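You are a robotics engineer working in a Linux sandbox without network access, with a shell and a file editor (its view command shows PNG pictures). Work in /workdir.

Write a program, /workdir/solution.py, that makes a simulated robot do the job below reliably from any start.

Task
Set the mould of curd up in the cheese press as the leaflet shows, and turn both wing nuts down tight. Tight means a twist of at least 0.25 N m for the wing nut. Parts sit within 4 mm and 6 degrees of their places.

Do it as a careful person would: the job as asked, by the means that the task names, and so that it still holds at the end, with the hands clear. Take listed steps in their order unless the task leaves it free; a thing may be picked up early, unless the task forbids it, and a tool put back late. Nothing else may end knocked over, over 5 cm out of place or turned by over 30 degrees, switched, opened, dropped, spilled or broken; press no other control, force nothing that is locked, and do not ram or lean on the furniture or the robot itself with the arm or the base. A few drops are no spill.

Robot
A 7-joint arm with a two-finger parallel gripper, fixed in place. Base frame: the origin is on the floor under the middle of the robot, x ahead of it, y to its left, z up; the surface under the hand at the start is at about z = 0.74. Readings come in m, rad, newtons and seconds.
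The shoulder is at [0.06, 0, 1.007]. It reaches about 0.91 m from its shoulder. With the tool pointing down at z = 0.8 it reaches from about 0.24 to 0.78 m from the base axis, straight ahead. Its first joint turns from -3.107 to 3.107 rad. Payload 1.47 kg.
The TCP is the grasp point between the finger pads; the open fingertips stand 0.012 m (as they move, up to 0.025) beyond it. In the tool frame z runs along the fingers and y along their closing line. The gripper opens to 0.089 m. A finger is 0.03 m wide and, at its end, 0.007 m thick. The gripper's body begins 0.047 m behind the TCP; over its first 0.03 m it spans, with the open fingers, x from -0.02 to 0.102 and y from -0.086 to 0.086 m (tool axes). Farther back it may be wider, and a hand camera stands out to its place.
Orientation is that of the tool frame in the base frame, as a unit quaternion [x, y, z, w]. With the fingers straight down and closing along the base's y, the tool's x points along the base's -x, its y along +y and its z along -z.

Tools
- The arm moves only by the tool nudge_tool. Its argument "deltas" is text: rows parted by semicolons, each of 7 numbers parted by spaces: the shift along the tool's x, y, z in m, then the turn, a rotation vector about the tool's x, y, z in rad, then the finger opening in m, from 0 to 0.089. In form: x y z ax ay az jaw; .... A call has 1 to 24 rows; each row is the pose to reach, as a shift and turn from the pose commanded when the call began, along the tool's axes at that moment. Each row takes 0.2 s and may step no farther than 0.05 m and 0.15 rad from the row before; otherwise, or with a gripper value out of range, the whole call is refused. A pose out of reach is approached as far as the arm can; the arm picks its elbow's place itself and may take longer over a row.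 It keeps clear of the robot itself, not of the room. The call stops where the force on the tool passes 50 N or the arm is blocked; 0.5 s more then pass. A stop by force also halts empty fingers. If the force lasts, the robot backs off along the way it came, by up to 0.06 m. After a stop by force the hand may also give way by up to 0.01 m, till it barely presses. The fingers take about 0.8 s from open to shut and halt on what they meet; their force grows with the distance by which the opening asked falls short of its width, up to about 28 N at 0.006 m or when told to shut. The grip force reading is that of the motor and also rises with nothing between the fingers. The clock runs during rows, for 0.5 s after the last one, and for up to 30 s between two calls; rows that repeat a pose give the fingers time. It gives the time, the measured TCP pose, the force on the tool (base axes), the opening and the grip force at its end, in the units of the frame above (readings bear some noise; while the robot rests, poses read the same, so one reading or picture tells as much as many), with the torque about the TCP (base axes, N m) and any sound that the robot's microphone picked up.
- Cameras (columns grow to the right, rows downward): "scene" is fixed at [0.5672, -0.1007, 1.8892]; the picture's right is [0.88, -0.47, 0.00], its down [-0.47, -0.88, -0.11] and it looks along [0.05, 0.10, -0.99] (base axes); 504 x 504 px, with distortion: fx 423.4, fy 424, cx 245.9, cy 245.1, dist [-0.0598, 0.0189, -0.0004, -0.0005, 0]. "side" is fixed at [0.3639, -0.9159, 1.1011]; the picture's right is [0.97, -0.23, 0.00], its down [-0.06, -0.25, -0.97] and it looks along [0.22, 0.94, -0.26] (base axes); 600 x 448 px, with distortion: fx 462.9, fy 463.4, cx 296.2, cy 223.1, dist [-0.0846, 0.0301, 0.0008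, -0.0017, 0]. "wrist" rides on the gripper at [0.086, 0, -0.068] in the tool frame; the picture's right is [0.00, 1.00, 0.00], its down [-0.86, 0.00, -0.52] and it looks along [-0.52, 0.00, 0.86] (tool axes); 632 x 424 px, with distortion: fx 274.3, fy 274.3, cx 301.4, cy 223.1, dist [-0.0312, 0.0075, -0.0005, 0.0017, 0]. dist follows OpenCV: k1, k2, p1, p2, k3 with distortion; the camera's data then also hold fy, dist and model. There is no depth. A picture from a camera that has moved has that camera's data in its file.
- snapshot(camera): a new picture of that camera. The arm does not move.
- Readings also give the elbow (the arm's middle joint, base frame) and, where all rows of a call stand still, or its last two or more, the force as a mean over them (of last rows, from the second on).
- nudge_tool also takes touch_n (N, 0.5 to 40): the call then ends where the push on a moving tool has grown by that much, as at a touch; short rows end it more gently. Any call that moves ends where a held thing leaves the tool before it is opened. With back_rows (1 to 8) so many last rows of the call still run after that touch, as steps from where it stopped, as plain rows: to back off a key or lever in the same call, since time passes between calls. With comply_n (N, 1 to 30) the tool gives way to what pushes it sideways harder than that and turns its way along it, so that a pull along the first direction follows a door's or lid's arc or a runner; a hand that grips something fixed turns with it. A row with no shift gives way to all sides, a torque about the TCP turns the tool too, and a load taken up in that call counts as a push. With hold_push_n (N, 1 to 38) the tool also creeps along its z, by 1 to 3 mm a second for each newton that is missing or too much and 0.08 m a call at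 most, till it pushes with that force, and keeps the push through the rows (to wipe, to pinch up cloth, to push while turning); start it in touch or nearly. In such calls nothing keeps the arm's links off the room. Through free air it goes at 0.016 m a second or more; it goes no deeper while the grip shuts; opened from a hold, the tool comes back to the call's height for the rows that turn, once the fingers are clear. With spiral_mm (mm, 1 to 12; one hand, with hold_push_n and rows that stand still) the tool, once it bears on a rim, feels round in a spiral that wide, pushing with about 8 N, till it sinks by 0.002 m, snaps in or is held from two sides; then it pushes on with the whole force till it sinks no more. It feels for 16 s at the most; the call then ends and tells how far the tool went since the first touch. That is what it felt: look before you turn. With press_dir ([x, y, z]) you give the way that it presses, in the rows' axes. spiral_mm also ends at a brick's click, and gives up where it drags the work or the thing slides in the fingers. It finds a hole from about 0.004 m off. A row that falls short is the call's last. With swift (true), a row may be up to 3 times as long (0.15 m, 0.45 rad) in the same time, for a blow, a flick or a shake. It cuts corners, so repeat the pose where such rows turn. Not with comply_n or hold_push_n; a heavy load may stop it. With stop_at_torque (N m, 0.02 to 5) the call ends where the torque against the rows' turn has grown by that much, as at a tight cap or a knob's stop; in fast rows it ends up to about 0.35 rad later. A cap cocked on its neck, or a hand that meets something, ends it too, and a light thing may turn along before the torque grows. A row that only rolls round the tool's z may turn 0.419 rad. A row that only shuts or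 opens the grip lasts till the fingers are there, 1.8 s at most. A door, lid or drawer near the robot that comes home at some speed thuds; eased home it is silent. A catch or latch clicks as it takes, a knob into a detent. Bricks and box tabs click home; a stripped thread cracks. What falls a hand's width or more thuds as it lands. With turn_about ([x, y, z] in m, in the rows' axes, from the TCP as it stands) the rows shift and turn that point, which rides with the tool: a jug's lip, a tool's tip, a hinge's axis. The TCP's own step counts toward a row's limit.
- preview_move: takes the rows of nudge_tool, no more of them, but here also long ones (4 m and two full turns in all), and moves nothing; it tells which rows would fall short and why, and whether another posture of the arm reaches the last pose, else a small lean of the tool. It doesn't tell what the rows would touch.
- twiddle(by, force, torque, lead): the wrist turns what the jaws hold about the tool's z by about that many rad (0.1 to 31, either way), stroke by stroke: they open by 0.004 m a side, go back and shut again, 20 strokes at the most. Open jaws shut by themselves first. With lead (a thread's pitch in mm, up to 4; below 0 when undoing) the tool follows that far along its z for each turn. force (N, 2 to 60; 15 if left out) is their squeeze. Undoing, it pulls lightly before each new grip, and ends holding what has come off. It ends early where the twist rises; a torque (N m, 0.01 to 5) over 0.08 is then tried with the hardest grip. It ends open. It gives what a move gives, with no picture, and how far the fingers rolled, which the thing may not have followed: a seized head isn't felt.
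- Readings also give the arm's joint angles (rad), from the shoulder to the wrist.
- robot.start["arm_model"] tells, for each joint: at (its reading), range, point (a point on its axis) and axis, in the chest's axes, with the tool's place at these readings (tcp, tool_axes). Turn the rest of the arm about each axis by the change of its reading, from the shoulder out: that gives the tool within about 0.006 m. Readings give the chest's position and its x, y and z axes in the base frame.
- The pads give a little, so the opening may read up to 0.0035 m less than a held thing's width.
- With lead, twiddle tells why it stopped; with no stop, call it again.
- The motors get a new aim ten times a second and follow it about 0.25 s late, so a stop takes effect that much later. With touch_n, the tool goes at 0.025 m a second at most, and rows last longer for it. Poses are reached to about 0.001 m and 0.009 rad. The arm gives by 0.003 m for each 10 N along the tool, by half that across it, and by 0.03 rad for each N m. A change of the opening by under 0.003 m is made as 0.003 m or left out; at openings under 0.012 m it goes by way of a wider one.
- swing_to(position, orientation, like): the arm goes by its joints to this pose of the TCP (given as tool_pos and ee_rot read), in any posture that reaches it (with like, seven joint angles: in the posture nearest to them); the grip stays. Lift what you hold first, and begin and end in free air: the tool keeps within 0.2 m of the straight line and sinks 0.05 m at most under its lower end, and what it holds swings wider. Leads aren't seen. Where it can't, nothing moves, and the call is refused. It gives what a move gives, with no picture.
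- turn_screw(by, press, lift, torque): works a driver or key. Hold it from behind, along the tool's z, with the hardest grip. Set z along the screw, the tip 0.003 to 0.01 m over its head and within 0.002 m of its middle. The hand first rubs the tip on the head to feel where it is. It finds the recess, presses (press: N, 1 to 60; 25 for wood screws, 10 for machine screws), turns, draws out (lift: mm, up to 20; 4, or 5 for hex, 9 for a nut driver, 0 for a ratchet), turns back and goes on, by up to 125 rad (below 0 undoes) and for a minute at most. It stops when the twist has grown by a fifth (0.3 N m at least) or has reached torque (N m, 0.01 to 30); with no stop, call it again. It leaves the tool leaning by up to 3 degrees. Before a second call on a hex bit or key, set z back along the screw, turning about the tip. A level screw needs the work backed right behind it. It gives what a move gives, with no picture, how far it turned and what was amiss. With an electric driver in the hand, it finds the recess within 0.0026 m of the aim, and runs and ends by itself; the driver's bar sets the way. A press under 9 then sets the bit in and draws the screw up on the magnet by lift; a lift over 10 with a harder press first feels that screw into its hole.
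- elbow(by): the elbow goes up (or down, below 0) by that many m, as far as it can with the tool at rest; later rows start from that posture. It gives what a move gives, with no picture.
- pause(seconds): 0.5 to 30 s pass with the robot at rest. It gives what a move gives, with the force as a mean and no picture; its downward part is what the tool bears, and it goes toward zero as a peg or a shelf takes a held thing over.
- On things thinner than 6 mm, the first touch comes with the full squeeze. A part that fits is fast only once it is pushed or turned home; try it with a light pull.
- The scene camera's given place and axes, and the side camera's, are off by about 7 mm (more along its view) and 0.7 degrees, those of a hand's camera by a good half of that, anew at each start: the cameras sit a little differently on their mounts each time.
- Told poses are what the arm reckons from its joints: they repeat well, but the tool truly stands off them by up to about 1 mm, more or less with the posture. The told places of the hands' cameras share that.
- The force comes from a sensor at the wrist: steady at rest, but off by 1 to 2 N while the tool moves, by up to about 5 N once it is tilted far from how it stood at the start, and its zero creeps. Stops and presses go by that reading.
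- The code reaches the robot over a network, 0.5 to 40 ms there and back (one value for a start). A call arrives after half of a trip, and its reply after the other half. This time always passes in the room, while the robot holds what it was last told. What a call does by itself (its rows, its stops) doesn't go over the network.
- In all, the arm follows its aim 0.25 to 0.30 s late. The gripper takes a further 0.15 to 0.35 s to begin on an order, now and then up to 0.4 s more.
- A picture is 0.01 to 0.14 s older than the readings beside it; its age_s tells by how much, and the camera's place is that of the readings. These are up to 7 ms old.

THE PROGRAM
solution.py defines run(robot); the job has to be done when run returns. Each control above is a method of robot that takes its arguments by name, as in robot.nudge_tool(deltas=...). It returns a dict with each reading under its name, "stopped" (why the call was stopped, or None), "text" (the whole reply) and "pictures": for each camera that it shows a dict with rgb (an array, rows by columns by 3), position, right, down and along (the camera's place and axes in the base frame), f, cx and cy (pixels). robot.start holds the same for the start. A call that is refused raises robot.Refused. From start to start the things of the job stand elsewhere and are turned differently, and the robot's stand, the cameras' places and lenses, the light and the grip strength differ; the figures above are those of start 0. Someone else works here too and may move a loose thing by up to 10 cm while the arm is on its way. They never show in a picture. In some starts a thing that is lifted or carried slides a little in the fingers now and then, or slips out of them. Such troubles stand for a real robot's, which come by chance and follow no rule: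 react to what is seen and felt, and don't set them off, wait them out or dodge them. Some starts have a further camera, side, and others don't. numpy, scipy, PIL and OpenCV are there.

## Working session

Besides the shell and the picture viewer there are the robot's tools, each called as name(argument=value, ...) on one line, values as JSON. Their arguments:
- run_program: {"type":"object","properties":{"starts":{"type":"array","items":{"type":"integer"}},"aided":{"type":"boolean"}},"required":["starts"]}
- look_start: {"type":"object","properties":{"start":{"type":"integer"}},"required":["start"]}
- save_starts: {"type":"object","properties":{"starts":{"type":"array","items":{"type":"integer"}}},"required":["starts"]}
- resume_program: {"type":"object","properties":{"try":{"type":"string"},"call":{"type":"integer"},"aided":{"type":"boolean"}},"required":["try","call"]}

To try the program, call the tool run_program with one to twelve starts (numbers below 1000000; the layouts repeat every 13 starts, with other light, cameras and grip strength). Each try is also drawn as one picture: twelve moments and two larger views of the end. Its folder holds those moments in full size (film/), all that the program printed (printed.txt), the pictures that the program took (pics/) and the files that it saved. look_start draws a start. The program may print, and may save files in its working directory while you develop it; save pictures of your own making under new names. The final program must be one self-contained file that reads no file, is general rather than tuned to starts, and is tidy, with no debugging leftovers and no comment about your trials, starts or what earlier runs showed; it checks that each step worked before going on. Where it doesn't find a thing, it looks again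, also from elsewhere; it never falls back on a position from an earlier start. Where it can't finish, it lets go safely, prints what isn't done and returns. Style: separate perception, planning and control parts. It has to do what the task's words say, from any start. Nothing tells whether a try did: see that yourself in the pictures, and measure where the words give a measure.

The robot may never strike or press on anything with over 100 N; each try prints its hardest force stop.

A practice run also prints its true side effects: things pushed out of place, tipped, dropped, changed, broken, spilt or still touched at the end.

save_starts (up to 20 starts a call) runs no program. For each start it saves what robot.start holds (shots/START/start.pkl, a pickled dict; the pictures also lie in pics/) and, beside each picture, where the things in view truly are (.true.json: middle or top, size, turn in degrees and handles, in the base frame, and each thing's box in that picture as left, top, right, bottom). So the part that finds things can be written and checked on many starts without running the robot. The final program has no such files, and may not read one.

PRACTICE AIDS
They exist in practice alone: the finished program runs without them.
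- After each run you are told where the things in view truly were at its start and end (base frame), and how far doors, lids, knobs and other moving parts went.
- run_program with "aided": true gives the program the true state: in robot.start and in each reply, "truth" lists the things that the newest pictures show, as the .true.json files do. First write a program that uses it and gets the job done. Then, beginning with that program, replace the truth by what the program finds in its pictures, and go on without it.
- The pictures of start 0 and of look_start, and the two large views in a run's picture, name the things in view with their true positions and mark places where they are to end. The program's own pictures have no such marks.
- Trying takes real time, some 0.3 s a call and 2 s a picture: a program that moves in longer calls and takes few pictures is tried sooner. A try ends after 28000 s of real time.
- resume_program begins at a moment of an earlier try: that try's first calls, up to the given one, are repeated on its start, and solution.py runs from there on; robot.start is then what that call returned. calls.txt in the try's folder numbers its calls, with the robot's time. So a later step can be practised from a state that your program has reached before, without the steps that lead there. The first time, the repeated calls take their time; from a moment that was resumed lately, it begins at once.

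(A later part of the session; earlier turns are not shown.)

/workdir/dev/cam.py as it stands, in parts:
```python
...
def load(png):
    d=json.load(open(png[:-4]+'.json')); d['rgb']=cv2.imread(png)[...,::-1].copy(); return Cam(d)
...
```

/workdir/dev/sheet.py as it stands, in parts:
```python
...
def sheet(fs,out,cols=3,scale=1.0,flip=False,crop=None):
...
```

```bash
cd /workdir; for d in runs/005_start*; do n=$(basename $d); if [ -f $d/rec.pkl ]; then mkdir -p dev/data/$n; cp $d/rec.pkl dev/data/$n/; fi; done; du -sh dev/data; cat dev/src/10_geometry.py dev/src/20_models.py
```

```text
91M	dev/data
"""Sets a mould of curd up in a cheese press and turns its two wing nuts down tight.

The file has five parts: geometry, models of the things, perception (wrist camera),
planning (reach, clearance, grasps, paths) and control (moves, skills, the job).
Lengths are in metres, angles in radians, poses are 4 x 4 matrices.
"""
from dataclasses import dataclass, field
from functools import lru_cache
from itertools import product

import cv2
import numpy as np
from scipy.optimize import least_squares
from scipy.spatial.transform import Rotation

MM = 0.001
DEG = np.pi / 180
UP = np.array([0.0, 0.0, 1.0])


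# ======================================================================================
# Geometry
# ======================================================================================

def pose(shift=(0, 0, 0), turn=(0, 0, 0)):
    """The pose with this position and this rotation vector."""
    matrix = np.eye(4)
    matrix[:3, :3] = cv2.Rodrigues(np.asarray(turn, float))[0]
    matrix[:3, 3] = shift
    return matrix


def inverse(matrix):
    result = np.eye(4)
    result[:3, :3] = matrix[:3, :3].T
    result[:3, 3] = -matrix[:3, :3].T @ matrix[:3, 3]
    return result


def apply(matrix, points):
    return np.asarray(points, float) @ matrix[:3, :3].T + matrix[:3, 3]


def moved(matrix, shift=(0, 0, 0), turn=(0, 0, 0)):
    """The pose shifted, and turned about its own origin, along the outer axes."""
    result = pose(turn=turn) @ matrix
    result[:3, 3] = matrix[:3, 3] + shift
    return result


def raised(matrix, height):
    return moved(matrix, height * UP)


def turn_of(matrix):
    return Rotation.from_matrix(matrix[:3, :3]).as_rotvec()


def yaw_of(matrix):
    return np.arctan2(matrix[1, 0], matrix[0, 0])


def wrap(angle, period=2 * np.pi):
    return (angle + period / 2) % period - period / 2


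def length(vectors):
    return np.linalg.norm(vectors, axis=-1)


def unit(vectors):
    return vectors / np.maximum(length(vectors), 1e-12)[..., None]


def heading(angle):
    return np.stack([np.cos(angle), np.sin(angle), np.zeros_like(angle)], axis=-1)


def spaced(low, high, step):
    return np.linspace(low, high, max(2, int(np.ceil(abs(high - low) / step)) + 1))


def _slab(start, way, low, high):
    """Where lines start + t * way enter and leave the range low..high."""
    way = np.where(np.abs(way) < 1e-9, 1e-9, way)
    first, second = (low - start) / way, (high - start) / way
    return np.minimum(first, second), np.maximum(first, second)


class Box:
    """A solid box, given by its ranges along x, y and z."""

    def __init__(self, x, y, z):
        self.low, self.high = np.sort(np.array([x, y, z], float)).T

    def distance(self, points):
        beyond = np.maximum(self.low - points, points - self.high)
        return length(np.maximum(beyond, 0)) + np.minimum(beyond.max(axis=-1), 0)

    def crossed(self, points, eye):
        """The length of each line from a point to the eye that lies in the solid."""
        enter, leave = _slab(points, eye - points, self.low, self.high)
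        share = np.minimum(leave.min(axis=1), 1) - np.maximum(enter.max(axis=1), 0)
        return np.maximum(share, 0) * length(eye - points)

    def skin(self, step):
        grid = np.array(list(product(*(spaced(a, b, step) for a, b in zip(self.low, self.high)))))
        return grid[self.distance(grid) > -1e-6]


class Tube:
    """An upright cylinder, with a bore if inner is given."""

    def __init__(self, outer, z, inner=0.0, at=(0, 0)):
        self.outer, self.inner, self.z, self.at = outer, inner, z, np.array(at, float)

    def distance(self, points):
        radius = length(points[:, :2] - self.at)
        across = radius - self.outer
        if self.inner:
            across = np.maximum(across, self.inner - radius)
        along = np.maximum(self.z[0] - points[:, 2], points[:, 2] - self.z[1])
        outside = np.hypot(np.maximum(across, 0), np.maximum(along, 0))
        return outside + np.minimum(np.maximum(across, along), 0)

    def crossed(self, points, eye):
        """The length of each line from a point to the eye that lies in the solid."""
        way, start = eye - points, points[:, :2] - self.at
        enter, leave = np.clip(_slab(points[:, 2], way[:, 2], *self.z), 0, 1)
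        square = np.maximum((way[:, :2] ** 2).sum(axis=1), 1e-12)
        middle = -(start * way[:, :2]).sum(axis=1) / square

        def within(radius):
            half = middle ** 2 - ((start ** 2).sum(axis=1) - radius ** 2) / square
            half = np.sqrt(np.maximum(half, 0))
            share = np.minimum(leave, middle + half) - np.maximum(enter, middle - half)
            return np.maximum(share, 0)

        return (within(self.outer) - within(self.inner)) * length(way)

    def skin(self, step):
        circles = [radius * heading(spaced(0, 2 * np.pi, step / max(radius, MM))[1:])
                   for radius in spaced(self.inner, self.outer, step)]
        disc = np.vstack(circles) + [*self.at, 0]
        grid = np.vstack([disc + z * UP for z in spaced(*self.z, step)])
        return grid[self.distance(grid) > -1e-6]


# ======================================================================================
# Models of the things and of the hand
# ======================================================================================
# An edge is a table with one row per sample: its point, its tangent, the way out of the
# face that it bounds, and a tint. The tint weighs red, green and blue so that the sum
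# falls on the way out; with ANY, every change of colour counts.

ANY = (0, 0, 0)
WOOD = (1.0, 0, -0.6)
WHITE = (0.3, 0.3, 0.4)
PALE = (0.9, 0.3, -0.3)
GREEN = (-0.4, 1.3, -0.6)
BRASS = (1.0, 0.3, -1.6)
BLUE = (-1.3, -0.2, 0.7)
NOT_BLUE = (1.3, 0.2, -0.7)
DARK = (-0.3, -0.3, -0.4)
FX, FY, FZ, FT = 0.0145, 0.0003, 0.0012, 0.0
EDGE_STEP = 2 * MM


def ring(radius, z, tint, at=(0, 0), hole=False):
    count = int(np.clip(2 * np.pi * radius / EDGE_STEP, 28, 90))
    out = heading(np.linspace(0, 2 * np.pi, count, endpoint=False))
    return np.hstack([radius * out + [*at, z], np.cross(UP, out), -out if hole else out,
                      np.tile(tint, (count, 1))])


def line(start, end, out, tint):
    start, way = np.array(start, float), np.subtract(end, start)
    count = int(np.clip(length(way) / EDGE_STEP, 2, 36))
    points = start + np.outer((np.arange(count) + 0.75) / (count + 0.5), way)
    return np.hstack([points, np.tile([*unit(way), *out, *tint], (count, 1))])


def border(corners, z, tint):
    """Level lines through the corners; the face lies to their left."""
    points = np.array([[x, y, z] for x, y in corners])
    return np.vstack([line(a, b, np.cross(unit(b - a), UP), tint)
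                      for a, b in zip(points, points[1:])])


def rectangle(x, y, z, tint):
    return border([(x[0], y[0]), (x[1], y[0]), (x[1], y[1]), (x[0], y[1]), (x[0], y[0])], z, tint)


def flanks(tube, tint, eye):
    """The two lines along which a cylinder's side turns away from the eye."""
    way = eye[:2] - tube.at
    spread = np.arccos(min(1.0, tube.outer / max(length(way), MM)))
    lines = []
    for out in heading(np.arctan2(way[1], way[0]) + np.array([spread, -spread])):
        foot = tube.outer * out + [*tube.at, 0]
        lines.append(line(foot + tube.z[0] * UP, foot + tube.z[1] * UP, out, tint))
    return np.vstack(lines) if spread > 0.5 else np.empty((0, 12))


def both(half):
    return -half, half


@dataclass(eq=False)
class Shape:
    """A kind of thing, with its origin under its middle."""
    name: str
    solids: list
    outline: list = ()          # level edges that are seen from above, to find it by
    details: list = ()          # further edges, to measure it by
    sides: list = ()            # (tube, tint) of cylinders whose flanks are seen
    period: float = 0.0         # the turn after which it looks the same; 0 if it is round

    def __post_init__(self):
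        self.skin = np.vstack([solid.skin(7 * MM) for solid in self.solids])
        self.radius = length(self.skin[:, :2]).max()
        self.height = self.skin[:, 2].max()

    def edges(self, eye):
        return np.vstack([*self.outline, *self.details,
                          *(flanks(tube, tint, eye) for tube, tint in self.sides)])

    def distance(self, points):
        return np.min([solid.distance(points) for solid in self.solids], axis=0)

    def hides(self, points, eye):
        return sum(solid.crossed(points, eye) for solid in self.solids) > 1.2 * MM


# The press has its origin on the table midway between its rods, x along their line and
# y toward its back.
ROD_X, ROD_RADIUS, ROD_TOP = 0.082, 0.005, 0.247
PLATE_TOP, RECESS_Y, RECESS_FLOOR = 0.0215, -0.088, 0.0175
PLINTH_TOP, PLINTH_RIM = 0.052, 0.056
TRAY_FLOOR, TRAY_LUGS = 0.003, 0.009
FOLLOWER_DISC = 0.012


def _press():
    plate = both(0.108), (-0.122, 0.062)
    x, y = 0.0635, 0.0595
    rods = [Tube(ROD_RADIUS, (PLATE_TOP, ROD_TOP), at=(at, 0)) for at in both(ROD_X)]
    return Shape(
        "press", [Box(*plate, (0, PLATE_TOP)), Box(both(x), both(y), (PLATE_TOP, PLINTH_TOP)), *rods],
        outline=[rectangle(*plate, PLATE_TOP, WOOD),
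                 ring(0.0235, PLATE_TOP, WOOD, (0, RECESS_Y), hole=True),
                 border([(x, -y), (x, y), (-x, y), (-x, -y)], PLINTH_RIM, WOOD)],
        details=[rectangle(*plate, 0, WOOD), *(ring(0.0041, ROD_TOP, ANY, rod.at) for rod in rods)],
        sides=[(Tube(0.0046, (0.19, ROD_TOP - 2 * MM), at=rod.at), ANY) for rod in rods],
        period=2 * np.pi)


def _leaflet():
    half, depth, top = 0.21, 0.14, 0.265
    steps = [Box(both(half), (depth * k / 10, depth + 0.02), (top * k / 10, top * (k + 1) / 10))
             for k in range(10)]
    slopes = [line((x, 0, 0), (x, depth / 2, top / 2), (np.sign(x), 0, 0), PALE)[::3]
              for x in both(half)]
    return Shape("leaflet", steps, outline=[border([(-half, 0), (half, 0)], MM, PALE), *slopes],
                 period=2 * np.pi)


def _board():
    face, top = (both(0.115), both(0.045)), 0.008
    return Shape("peg board", [Box(*face, (0, top))], outline=[rectangle(*face, top, WOOD)],
                 period=np.pi)


def _cup():
    wall = Tube(0.0222, (0, 0.033), 0.0205)
    return Shape("whey cup", [wall], outline=[ring(0.0205, 0.033, NOT_BLUE)],
                 details=[ring(0.022, 0.001, BLUE)], sides=[(wall, BLUE)])


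def _tray():
    x, y, top, spout, lip = 0.056, 0.052, 0.0176, 0.012, -0.078
    corners = [(spout, lip), (spout, -y), (x, -y), (x, y), (-x, y), (-x, -y), (-spout, -y),
               (-spout, lip)]
    walls = [Box((side * x, side * (x - 3 * MM)), both(y), (0, top)) for side in (-1, 1)]
    walls += [Box(both(x), (side * y, side * (y - 3 * MM)), (0, top)) for side in (-1, 1)]
    return Shape("whey tray", [Box(both(x), both(y), (0, TRAY_FLOOR)), *walls,
                               Box(both(spout), (lip, -y), (0, top))],
                 outline=[border(corners, top, PALE)], period=2 * np.pi)


def _mould():
    wall = Tube(0.041, (0, 0.072), 0.0385)
    return Shape("mould", [wall, Tube(0.0385, (0, 0.03))], outline=[ring(0.0411, 0.072, PALE)],
                 details=[ring(0.0385, 0.072, WHITE, hole=True), ring(0.0408, 0.002, ANY)],
                 sides=[(wall, ANY)])


def _follower():
    knob = Tube(0.009, (FOLLOWER_DISC, 0.033))
    return Shape("follower", [Tube(0.037, (0, FOLLOWER_DISC)), knob, Tube(0.007, (0.033, 0.036))],
                 outline=[ring(0.0368, FOLLOWER_DISC, GREEN)],
                 details=[ring(0.0069, 0.036, ANY), ring(0.0368, 0.002, GREEN)], sides=[(knob, ANY)])


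def _block():
    wall = Tube(0.025, (0, 0.048), 0.0115)
    return Shape("pusher block", [wall],
                 outline=[ring(0.025, 0.048, WOOD), ring(0.0095, 0.046, WOOD, hole=True)],
                 details=[ring(0.025, 0, WOOD)], sides=[(wall, WOOD)])


def _bar():
    face, top = (both(0.102), both(0.017)), 0.016
    holes = [ring(0.0058, top, WOOD, (x, 0), hole=True) for x in both(ROD_X)]
    return Shape("press bar", [Box(*face, (0, top))], outline=[rectangle(*face, top, WOOD), *holes],
                 details=[rectangle(*face, 0, WOOD)], period=np.pi)


def _spring():
    coil = Tube(0.0112, (0, 0.037), 0.0084)
    return Shape("spring", [coil, Tube(0.0097, (0.039, 0.04), 0.009)],
                 outline=[ring(0.0104, 0.0384, WHITE), ring(0.0084, 0.0384, WHITE, hole=True)],
                 sides=[(coil, ANY)])


def _washer():
    return Shape("washer", [Tube(0.015, (0, 0.008), 0.0068)],
                 outline=[ring(0.0151, 0.008, WHITE), ring(0.0053, 0.007, WHITE, hole=True)])


def _nut():
    hub, half = Tube(0.0105, (0, 0.0147), 0.0055), 0.00225
    ridge = [(0.0105, 0.0147), (0.0173, 0.026), (0.0235, 0.026), (0.026, 0.022)]
    ridges = [line((end * a[0], side * half, a[1]), (end * b[0], side * half, b[1]), (0, side, 0), ANY)
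              for end, side in product((-1, 1), (-1, 1)) for a, b in zip(ridge, ridge[1:])]
    wings = [Box((end * near, end * far), both(half), z) for end in (-1, 1)
             for near, far, z in [(0.0105, 0.0173, (0.003, 0.0147)), (0.0173, 0.026, (0.008, 0.022)),
                                  (0.0173, 0.0235, (0.022, 0.026))]]
    return Shape("wing nut", [hub, *wings],
                 outline=[ring(0.0105, 0.0147, BRASS), ring(0.0055, 0.0147, WOOD, hole=True)],
                 details=ridges, sides=[(hub, ANY)], period=np.pi)


PRESS, LEAFLET, BOARD = _press(), _leaflet(), _board()
CUP, TRAY, MOULD, FOLLOWER, BLOCK = _cup(), _tray(), _mould(), _follower(), _block()
BAR, SPRING, WASHER, NUT = _bar(), _spring(), _washer(), _nut()


def finger_swing(gap):
    """How far out and how far forward a finger's outer joint stands at this opening."""
    out = gap / 2 - 0.009
    return out + 0.035, np.sqrt(0.055 ** 2 - out ** 2) - 0.091


def finger_reach(gap):
    """How far the fingertips stand beyond the TCP."""
    return finger_swing(gap)[1] + 0.061


PALM = [Box(both(0.023), both(0.053), (-0.075, -0.047)),
        Box(both(0.031), both(0.053), (-0.11, -0.075)),
        Box(both(0.038), both(0.051), (-0.18, -0.11)),
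        Box((-0.059, -0.03), both(0.017), (-0.127, -0.082))]
CAMERA = [Box((0.078, 0.113), both(0.014), (-0.1, -0.062)),
          Box((0.03, 0.085), both(0.006), (-0.135, -0.092))]


@lru_cache(maxsize=None)
def _hand_shapes(millimetres):
    half = millimetres * MM / 2
    out, forward = finger_swing(2 * half)
    tip = finger_reach(2 * half)
    fingers, rims = [], []
    for side in (-1, 1):
        y, end = side * (half + FY), tip - FZ
        rims += [line((-FX, y, end - 0.03), (-FX, y, end - 0.003), (-1, 0, 0), DARK),
                 line((-0.012, y, end), (0.012, y, end), (0, 0, 1), DARK),
                 line((0.016, y + side * 0.002, end + FT), (0.016, y + side * 0.006, end + FT), (0, 0, 1), DARK)]
        fingers += [
            Box(both(0.016), (side * half, side * (half + 0.007)), (tip - 0.015, tip)),
            Box(both(0.016), (side * half, side * (half + 0.013)), (tip - 0.058, tip - 0.015)),
            Box(both(0.016), (side * half, side * out), (forward, tip - 0.04)),
            Box(both(0.007), (side * 0.04, side * (out + 0.022)), (forward - 0.03, forward + 0.008))]
    return Shape("fingers", fingers, details=rims), Shape("hand", fingers + PALM + CAMERA)


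def finger_shape(gap):
    """The fingers and their knuckles, in the tool's frame."""
    return _hand_shapes(round(gap / MM))[0]


def hand_shape(gap):
    """The fingers with the palm and the camera, in the tool's frame."""
    return _hand_shapes(round(gap / MM))[1]
```

```bash
cd /workdir; cat dev/src/30_perception.py dev/src/35_eye.py
```

```text
# ======================================================================================
# Perception
# ======================================================================================

class Picture:
    """A picture, with its lens and the pose that the robot told for its camera."""

    def __init__(self, data, tool=None, gap=0.0):
        self.rgb = cv2.GaussianBlur(np.asarray(data["rgb"], np.float32), (0, 0), 0.7)
        self.focal = np.array([data["f"], data.get("fy", data["f"])])
        self.centre = np.array([data["cx"], data["cy"]])
        self.distortion = np.array(data.get("dist", np.zeros(5)), float)
        axes = np.column_stack([data["right"], data["down"], data["along"]])
        self.told = pose(data["position"], Rotation.from_matrix(axes).as_rotvec())
        self.tool, self.gap = tool, gap

    def project(self, points):
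        """The pixels of points that are given in the camera's frame."""
        depth = np.maximum(points[..., 2], MM)
        x, y = np.clip(points[..., 0] / depth, -3, 3), np.clip(points[..., 1] / depth, -3, 3)
        k1, k2, p1, p2, k3 = self.distortion
        r2 = x * x + y * y
        radial = 1 + r2 * (k1 + r2 * (k2 + r2 * k3))
        bent = np.stack([x * radial + 2 * p1 * x * y + p2 * (r2 + 2 * x * x),
                         y * radial + 2 * p2 * x * y + p1 * (r2 + 2 * y * y)], axis=-1)
        return bent * self.focal + self.centre

    def holds(self, pixels):
        return np.all((pixels > 3) & (pixels < np.array(self.rgb.shape[1::-1]) - 4), axis=-1)

    def colours(self, pixels):
        return cv2.remap(self.rgb, pixels.astype(np.float32), None, cv2.INTER_LINEAR,
                         borderMode=cv2.BORDER_REPLICATE)


class EdgeMatch:
    """The picture's edges that lie next to a model's edges, within so many pixels."""
    LEAST_CONTRAST = 0.022
    AMPLE_CONTRAST = 0.12

    def __init__(self, picture, edges, to_camera, reach):
        self.picture, self.points = picture, edges[:, :3]
        pixels, ahead, outside = (picture.project(apply(to_camera, self.points + 0.2 * MM * way))
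                                  for way in (0, edges[:, 3:6], edges[:, 6:9]))
        tangent = unit(ahead - pixels)
        normal = tangent[:, ::-1] * [1, -1]
        normal[((outside - pixels) * normal).sum(axis=1) < 0] *= -1

        steps = np.arange(-reach - 1, reach + 1.01, 0.5)
        scan = pixels[:, None] + steps[:, None] * normal[:, None]
        profile = np.mean([picture.colours(scan + side * tangent[:, None])
                           for side in (-1, 0, 1)], axis=0)
        fall = profile[:, :-2] - profile[:, 2:]
        tint = edges[:, None, 9:]
        contrast = np.where(tint.any(axis=2), (fall * tint).sum(axis=2), 0.6 * length(fall))
        contrast /= profile.mean(axis=(1, 2))[:, None] + 40

        before, here, after = contrast[:, :-2], contrast[:, 1:-1], contrast[:, 2:]
        steps = steps[2:-2]
        peak = (here >= before) & (here > after) & (here > self.LEAST_CONTRAST)
        merit = peak * np.tanh(here / self.AMPLE_CONTRAST) * np.exp(-0.7 * (steps / reach) ** 2)
        best = np.arange(len(pixels)), merit.argmax(axis=1)
        bend = np.minimum(before[best] - 2 * here[best] + after[best], -1e-9)
        offset = steps[best[1]] + np.clip(0.25 * (before[best] - after[best]) / bend, -0.5, 0.5)

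        self.weight = peak[best] * np.sqrt(np.tanh(np.abs(here[best]) / self.AMPLE_CONTRAST))
        self.normal, self.found = normal, pixels + offset[:, None] * normal

    def misses(self, to_camera):
        pixels = self.picture.project(apply(to_camera, self.points))
        return ((pixels - self.found) * self.normal).sum(axis=1)

    def agrees(self, to_camera):
        return (self.weight > 0) & (np.abs(self.misses(to_camera)) < 1.0)


@dataclass(eq=False)
class Thing:
    shape: Shape
    pose: np.ndarray

    @property
    def place(self):
        return self.pose[:3, 3]


@dataclass
class Sight:
    """A model in a picture. Given the unknowns, where() gives its pose in the camera's frame."""
    picture: Picture
    shape: Shape
    where: object
    screens: list = ()          # things, in the camera's frame, that may stand before it

    def match(self, unknowns, reach):
        to_camera = self.where(unknowns)
        edges = self.shape.edges(inverse(to_camera)[:3, 3])
        points = apply(to_camera, edges[:, :3])
        seen = (points[:, 2] > 0.02) & self.picture.holds(self.picture.project(points))
        for screen in [Thing(self.shape, to_camera), *self.screens]:
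            back = inverse(screen.pose)
            seen[seen] = ~screen.shape.hides(apply(back, points[seen]), back[:3, 3])
        return EdgeMatch(self.picture, edges[seen], to_camera, reach) if seen.sum() > 7 else None


def adjust(sights, spread, reaches, start=None):
    """The unknowns that lay the models on the pictures' edges, and the share that then agrees.

    Each unknown is expected within its spread of zero. The search narrows through the reaches.
    """
    spread = np.asarray(spread, float)
    unknowns = np.zeros(len(spread)) if start is None else np.array(start, float)
    free = np.flatnonzero(spread)
    probes = 1e-6 * np.eye(len(spread))[free]
    for reach in reaches:
        pairs = [(sight, match) for sight in sights if (match := sight.match(unknowns, reach))]
        if not pairs:
            return unknowns, 0.0

        def misses(values):
            return np.concatenate([match.misses(sight.where(values)) for sight, match in pairs])

        trust = np.concatenate([match.weight for _, match in pairs])
        miss = misses(unknowns)
        slopes = np.array([misses(unknowns + probe) - miss for probe in probes]).T * 1e6
        step = np.zeros(len(free))
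        for _ in range(5):
            weight = trust ** 2 / (1 + ((miss + slopes @ step) / (0.25 * reach)) ** 2)
            pull = spread[free] ** -2.0
            step = -np.linalg.solve((slopes.T * weight) @ slopes + np.diag(pull),
                                    (slopes.T * weight) @ miss + pull * unknowns[free])
        unknowns[free] += step
    agrees = np.concatenate([match.agrees(sight.where(unknowns)) for sight, match in pairs])
    return unknowns, agrees.sum() / max(len(agrees), 40)


def on_level(shape):
    """How far a thing that stands on a level top may be off a rough pose."""
    return [0.01, 0.01, 0, 0, 0, 0.2 if shape.period else 0]


class Eye:
    """Finds and measures things in the wrist camera's pictures."""

    def __init__(self):
        self.correction = np.eye(4)     # the true camera in the frame of the told one

    def camera(self, picture):
        return picture.told @ self.correction

    def _screens(self, picture, things):
        back = inverse(self.camera(picture))
        things = [*things, Thing(finger_shape(picture.gap), picture.tool)]
        return [Thing(thing.shape, back @ thing.pose) for thing in things]

    def measure(self, shape, rough, pictures, others=(), spread=None, reaches=(5, 3, 2)):
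        """The pose of a thing near a rough one, and the share of its edges that were seen."""
        def sight(picture):
            back = inverse(self.camera(picture))
            return Sight(picture, shape, lambda x: back @ moved(rough, x[:3], x[3:]),
                         self._screens(picture, others))

        change, share = adjust([sight(picture) for picture in pictures],
                               on_level(shape) if spread is None else spread, reaches)
        return moved(rough, change[:3], change[3:]), share

    def align_on_fingers(self, pictures):
        """Finds roughly where the camera sits on the hand from the open fingers."""
        sights = [self._finger_sight(picture) for picture in pictures]
        tries = [adjust(sights, [0.01] * 3 + [0] * 3, (16, 10, 5, 3, 2), [x, y, 0, 0, 0, 0])
                 for x, y in product((-0.005, 0, 0.005), repeat=2)]
        self.correction = pose(max(tries, key=lambda found: found[1])[0][:3])

    def _finger_sight(self, picture):
        tool = inverse(self.camera(picture)) @ picture.tool
        return Sight(picture, finger_shape(picture.gap), lambda x: inverse(pose(x[:3], x[3:6])) @ tool)

    def calibrate(self, press, pictures):
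        """Finds the camera's mount and the press together, from pictures taken all round it."""
        def sight(picture):
            back = inverse(self.camera(picture))
            return Sight(picture, PRESS,
                         lambda x: inverse(pose(x[:3], x[3:6])) @ back @ moved(press, x[6:9], x[9] * UP),
                         self._screens(picture, ()))

        sights = [sight(picture) for picture in pictures]
        if FINGERS:
            sights += [self._finger_sight(picture) for picture in pictures]
        change, share = adjust(sights, [0.003] * 3 + [0.01] * 3 + [0.01] * 3 + [0.1], (7, 5, 3, 2, 2))
        self.correction = self.correction @ pose(change[:3], change[3:6])
        return moved(press, change[6:9], change[9] * UP), share

    def _slopes(self, picture, grid, z, tint):
        """How a tint falls along x and y, softly capped, in the picture laid on a level plane."""
        points = apply(inverse(self.camera(picture)), grid + z * UP)
        pixels = picture.project(points)
        colours = picture.colours(pixels)
        plain = cv2.GaussianBlur(colours @ np.float32(tint), (0, 0), 0.8)
        light = cv2.GaussianBlur(colours.mean(axis=2), (0, 0), 2) + 40
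        along_y, along_x = np.gradient(-plain)
        scale = (picture.holds(pixels) & (points[..., 2] > 0.02)) / (np.hypot(along_x, along_y) + 0.05 * light)
        return np.float32(along_x * scale), np.float32(along_y * scale)

    def propose(self, shape, picture, centre, radius, count):
        """Level poses around the centre, at its height, where the shape's outline fits best."""
        cell = float(np.clip(shape.radius / 25, 1.0 * MM, 5 * MM))
        margin = int(shape.radius / cell) + 2
        span = np.arange(-int(radius / cell) - margin, int(radius / cell) + margin + 1) * cell
        grid = np.stack([*np.meshgrid(span, span), np.zeros((len(span),) * 2)], axis=-1) + centre
        outline = np.vstack(shape.outline)
        outline = outline[::max(1, len(outline) // 45)]
        planes = [(round(row[2], 4), tuple(row[9:])) for row in outline]
        slopes = {plane: self._slopes(picture, grid, *plane) for plane in set(planes)}

        size = len(span) - 2 * margin
        best, best_yaw = np.full((size, size), -np.inf, np.float32), np.zeros((size, size))
        for yaw in np.arange(0, shape.period or 1e-3, 1.6 * cell / shape.radius):
            turn = pose(turn=yaw * UP)
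            cells = np.rint(apply(turn, outline[:, :3])[:, :2] / cell).astype(int) + margin
            score = np.zeros((size, size), np.float32)
            for (x, y), out, plane in zip(cells, apply(turn, outline[:, 6:9]), planes):
                for slope, share in zip(slopes[plane], out):
                    cv2.scaleAdd(slope[y:y + size, x:x + size], share, score, score)
            best_yaw[score > best] = yaw
            np.maximum(best, score, out=best)

        poses = []
        for _ in range(count):
            y, x = np.unravel_index(best.argmax(), best.shape)
            if best[y, x] < 0.15 * len(outline):
                break
            poses.append(pose(grid[y + margin, x + margin], best_yaw[y, x] * UP))
            cv2.circle(best, (int(x), int(y)), 6, -1.0, -1)
        return poses

    def search(self, shape, pictures, centre, radius, others=(), count=4):
        """Where such a thing may stand within the radius: (pose, share) pairs, best first."""
        found = [self.measure(shape, rough, pictures, others) for picture in pictures
                 for rough in self.propose(shape, picture, centre, radius, count)]
        return sorted(found, key=lambda pair: -pair[1])
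```

```bash
cd /workdir; cat dev/src/40_planning.py dev/src/50_arm.py dev/t4.py dev/sheet.py
```

```text
# ======================================================================================
# Planning
# ======================================================================================

FINGERS_DOWN = np.diag([1.0, -1.0, -1.0, 1.0])


def tool_pose(place, azimuth, tilt=0.0):
    """The camera stands toward the azimuth; with a tilt the fingers point that way too."""
    return pose(place, azimuth * UP) @ pose(turn=(0, -tilt, 0)) @ FINGERS_DOWN


class Reach:
    """What the arm reaches, and where its wrist and forearm then are, with the elbow up."""

    def __init__(self, start):
        model = start["arm_model"]
        points, axes = np.array(model["point"]), np.array(model["axis"])
        self.shoulder = start["chest position"] + points[1] @ np.array(start["chest axes"])
        self.upper_arm = length(points[3] - points[1])
        self.forearm = length(points[5] - points[3])
        self.hand = (model["tcp"] - points[5]) @ axes[6]
        self.crank = length(np.cross(model["tcp"] - points[5], axes[6]))

    def bearing(self, place):
        return np.arctan2(place[1] - self.shoulder[1], place[0] - self.shoulder[0])

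    def attitude(self, tool):
        """The tool's lean, as a level rotation vector, and its roll away from the arm's line."""
        axis = np.cross(-UP, tool[:3, 2])
        lean = unit(axis) * np.arctan2(length(axis), -tool[2, 2])
        return lean, wrap(yaw_of(pose(turn=-lean) @ tool) - self.bearing(tool[:3, 3]))

    def between(self, start, end, stride, turn):
        """Poses on the straight way to the end; the wrist rolls the way that its joint allows."""
        (lean, roll), (end_lean, end_roll) = self.attitude(start), self.attitude(end)
        azimuth = roll + self.bearing(start[:3, 3])
        swing = end_roll + self.bearing(end[:3, 3]) - azimuth
        way = end[:3, 3] - start[:3, 3]
        count = max(length(way) / stride, (abs(swing) + length(end_lean - lean)) / turn)
        return [pose(start[:3, 3] + share * way, lean + share * (end_lean - lean))
                @ tool_pose((0, 0, 0), azimuth + share * swing)
                for share in np.linspace(0, 1, int(count) + 2)[1:]]

    def wrist(self, tool):
        """The wrist's centre and the axis about which it bends, toward the arm's left."""
        back = tool[:3, 3] - self.hand * tool[:3, 2]
        axis = unit(np.cross(back - self.shoulder, tool[:3, 2]))
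        return back - self.crank * np.cross(tool[:3, 2], axis), axis

    def spare(self, tool):
        """By how much the arm could still stretch at this pose."""
        return self.upper_arm + self.forearm - length(self.wrist(tool)[0] - self.shoulder)


# ======================================================================================
# Control: moves
# ======================================================================================

WIDE_OPEN = 0.089


class Arm:
    """Moves the tool to poses in the base frame and keeps the newest readings."""
    MOST_ROWS = 24

    def __init__(self, robot):
        self.robot, self.reach = robot, Reach(robot.start)
        self.opening = WIDE_OPEN
        self._note(robot.start)

    def _note(self, reply):
        self.tool = pose(reply["tool_pos"], Rotation.from_quat(reply["ee_rot"]).as_rotvec())
        self.force, self.moment = np.array(reply["force"]), np.array(reply["moment"])
        self.gap, self.joints = reply["finger_gap"], np.array(reply["joint angles"])
        return reply["stopped"]

    def follow(self, poses, **options):
        """Goes through the poses, one row each. Gives the reason if it was stopped."""
        for first in range(0, len(poses), self.MOST_ROWS):
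            steps = [inverse(self.tool) @ target for target in poses[first:first + self.MOST_ROWS]]
            rows = [[*step[:3, 3], *turn_of(step), self.opening] for step in steps]
            text = "; ".join(" ".join(f"{value:.5f}" for value in row) for row in rows)
            if stopped := self._note(self.robot.nudge_tool(deltas=text, **options)):
                return stopped
        return None

    def go(self, *targets, stride=0.04, turn=0.13, rest=1, **options):
        poses, start = [], self.tool
        for target in targets:
            poses += self.reach.between(start, target, stride, turn)
            start = target
        return self.follow(poses + [start] * rest, **options)

    def picture(self):
        return Picture(self.robot.snapshot(camera="wrist")["pictures"]["wrist"], self.tool, self.gap)


def run(robot):
    import pickle
    a=Arm(robot); T={}; out=[]
    for t in robot.start['truth']: T.setdefault(t['name'],[]).append(t)
    def snap(tag):
        o=robot.snapshot(camera='wrist'); out.append((tag,o['pictures']['wrist'],a.tool,a.gap)); print(tag,np.round(a.joints,2))
        for t in o['truth']:
            if not any(u['centre']==t['centre'] for u in T.get(t['name'],[])): T.setdefault(t['name'],[]).append(t)
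    S=a.reach.shoulder*[1,1,0]
    first=raised(a.tool,1.09-a.tool[2,3])
    bs=[-28,8,40]
    if a.tool[1,3]>0: bs=bs[::-1]
    for b in bs:
        tg=tool_pose(S+0.52*heading(b*DEG)+1.09*UP,b*DEG,25*DEG)
        a.go(*([first] if b==bs[0] else []),tg); snap('survey')
    t=T['cheese press base'][0]; P=pose([*t['centre'][:2],0.74],t['yaw']*DEG*UP)@pose([0,0.03,0]); f=yaw_of(P)+np.pi/2
    c=apply(P,[0,-0.03,0.30])
    for az,tilt,d in [(100,0,0),(0,0,0),(-100,0,0),(0,30,-0.03)]:
        a.go(tool_pose(c+d*P[:3,1],f+az*DEG,tilt*DEG)); snap('cal')
    t=T['peg board'][0]; c=np.array(t['centre']); b=a.reach.bearing(c)
    for db in (0,1):
        tg=tool_pose([*(c-(0.05+0.02*db)*heading(b)+0.08*db*heading(b-np.pi/2))[:2],0.90],b,25*DEG)
        a.go(*([raised(tg,0.14)] if db==0 else []),tg); snap('board')
    pickle.dump((T,out),open('rec.pkl','wb'))
import cv2,numpy as np,sys,glob
def sheet(fs,out,cols=3,scale=1.0,flip=False,crop=None):
    ims=[]
    for f in fs:
        im=cv2.imread(f) if isinstance(f,str) else f
        if crop: im=im[crop[1]:crop[3],crop[0]:crop[2]]
        if flip: im=im[::-1,::-1]
        im=cv2.resize(im,None,fx=scale,fy=scale,interpolation=cv2.INTER_CUBIC if scale>1 else cv2.INTER_AREA)
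        if isinstance(f,str): cv2.putText(im,f.split('/')[-1][:-4],(5,18),0,0.6,(0,255,255),2)
        ims.append(im)
    h=max(i.shape[0] for i in ims); w=max(i.shape[1] for i in ims)
    ims=[cv2.copyMakeBorder(i,0,h-i.shape[0],0,w-i.shape[1],0) for i in ims]
    while len(ims)%cols: ims.append(ims[0]*0)
    cv2.imwrite(out,np.vstack([np.hstack(ims[i:i+cols]) for i in range(0,len(ims),cols)]))
```

View /workdir/start0/pics/000_scene.png

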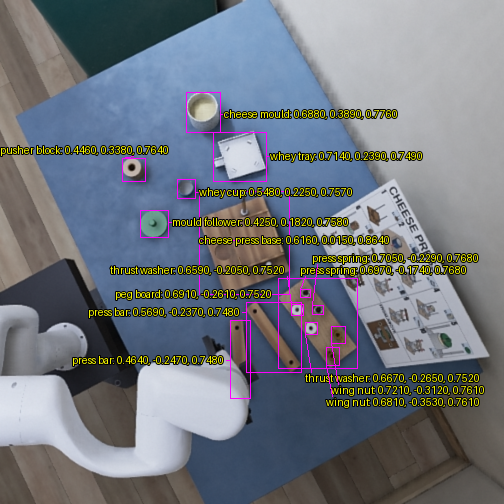

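View /workdir/start0/pics/000_side.png

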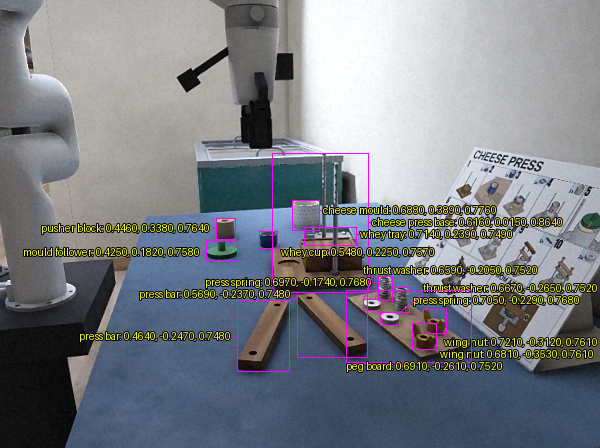

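```bash
cd /workdir/dev; cat > v1.py <<'E'
import pickle,sys,cv2,numpy as np
from sheet import sheet
s=sys.argv[1]
T,out=pickle.load(open(f'data/005_start{s}/rec.pkl','rb'))
sheet([np.ascontiguousarray(o[1]['rgb'][...,::-1]) for o in out],'/workdir/view/a.png',cols=3,scale=1.0)
for k,v in T.items():
    for t in v: print(k,t['centre'],t.get('yaw'),t.get('size'))
E
python v1.py 3
```

```text
cheese press base [0.558, 0.1, 0.864] -74.0 [0.216, 0.184, 0.247]
whey cup [0.392, 0.193, 0.757] -89.0 [0.045, 0.045, 0.033]
whey tray [0.626, 0.317, 0.749] -87.0 [0.112, 0.13, 0.018]
cheese mould [0.638, 0.454, 0.776] -74.0 [0.082, 0.082, 0.072]
mould follower [0.403, 0.359, 0.758] -123.0 [0.074, 0.074, 0.036]
pusher block [0.539, 0.464, 0.764] -74.0 [0.05, 0.05, 0.048]
press bar [0.468, -0.149, 0.748] -103.0 [0.204, 0.034, 0.016]
press bar [0.596, -0.176, 0.748] -96.0 [0.204, 0.034, 0.016]
press spring [0.725, -0.094, 0.768] -79.0 [0.023, 0.023, 0.04]
press spring [0.735, -0.148, 0.768] -79.0 [0.023, 0.023, 0.04]
thrust washer [0.688, -0.127, 0.752] -79.0 [0.03, 0.03, 0.008]
thrust washer [0.7, -0.186, 0.752] -79.0 [0.03, 0.03, 0.008]
wing nut [0.756, -0.231, 0.761] -79.0 [0.052, 0.021, 0.027]
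wing nut [0.718, -0.274, 0.761] -79.0 [0.052, 0.021, 0.027]
peg board [0.723, -0.181, 0.752] -79.0 [0.23, 0.09, 0.024]
leaflet [0.906, -0.266, 0.873] -86.0 [0.42, 0.193, 0.265]
```

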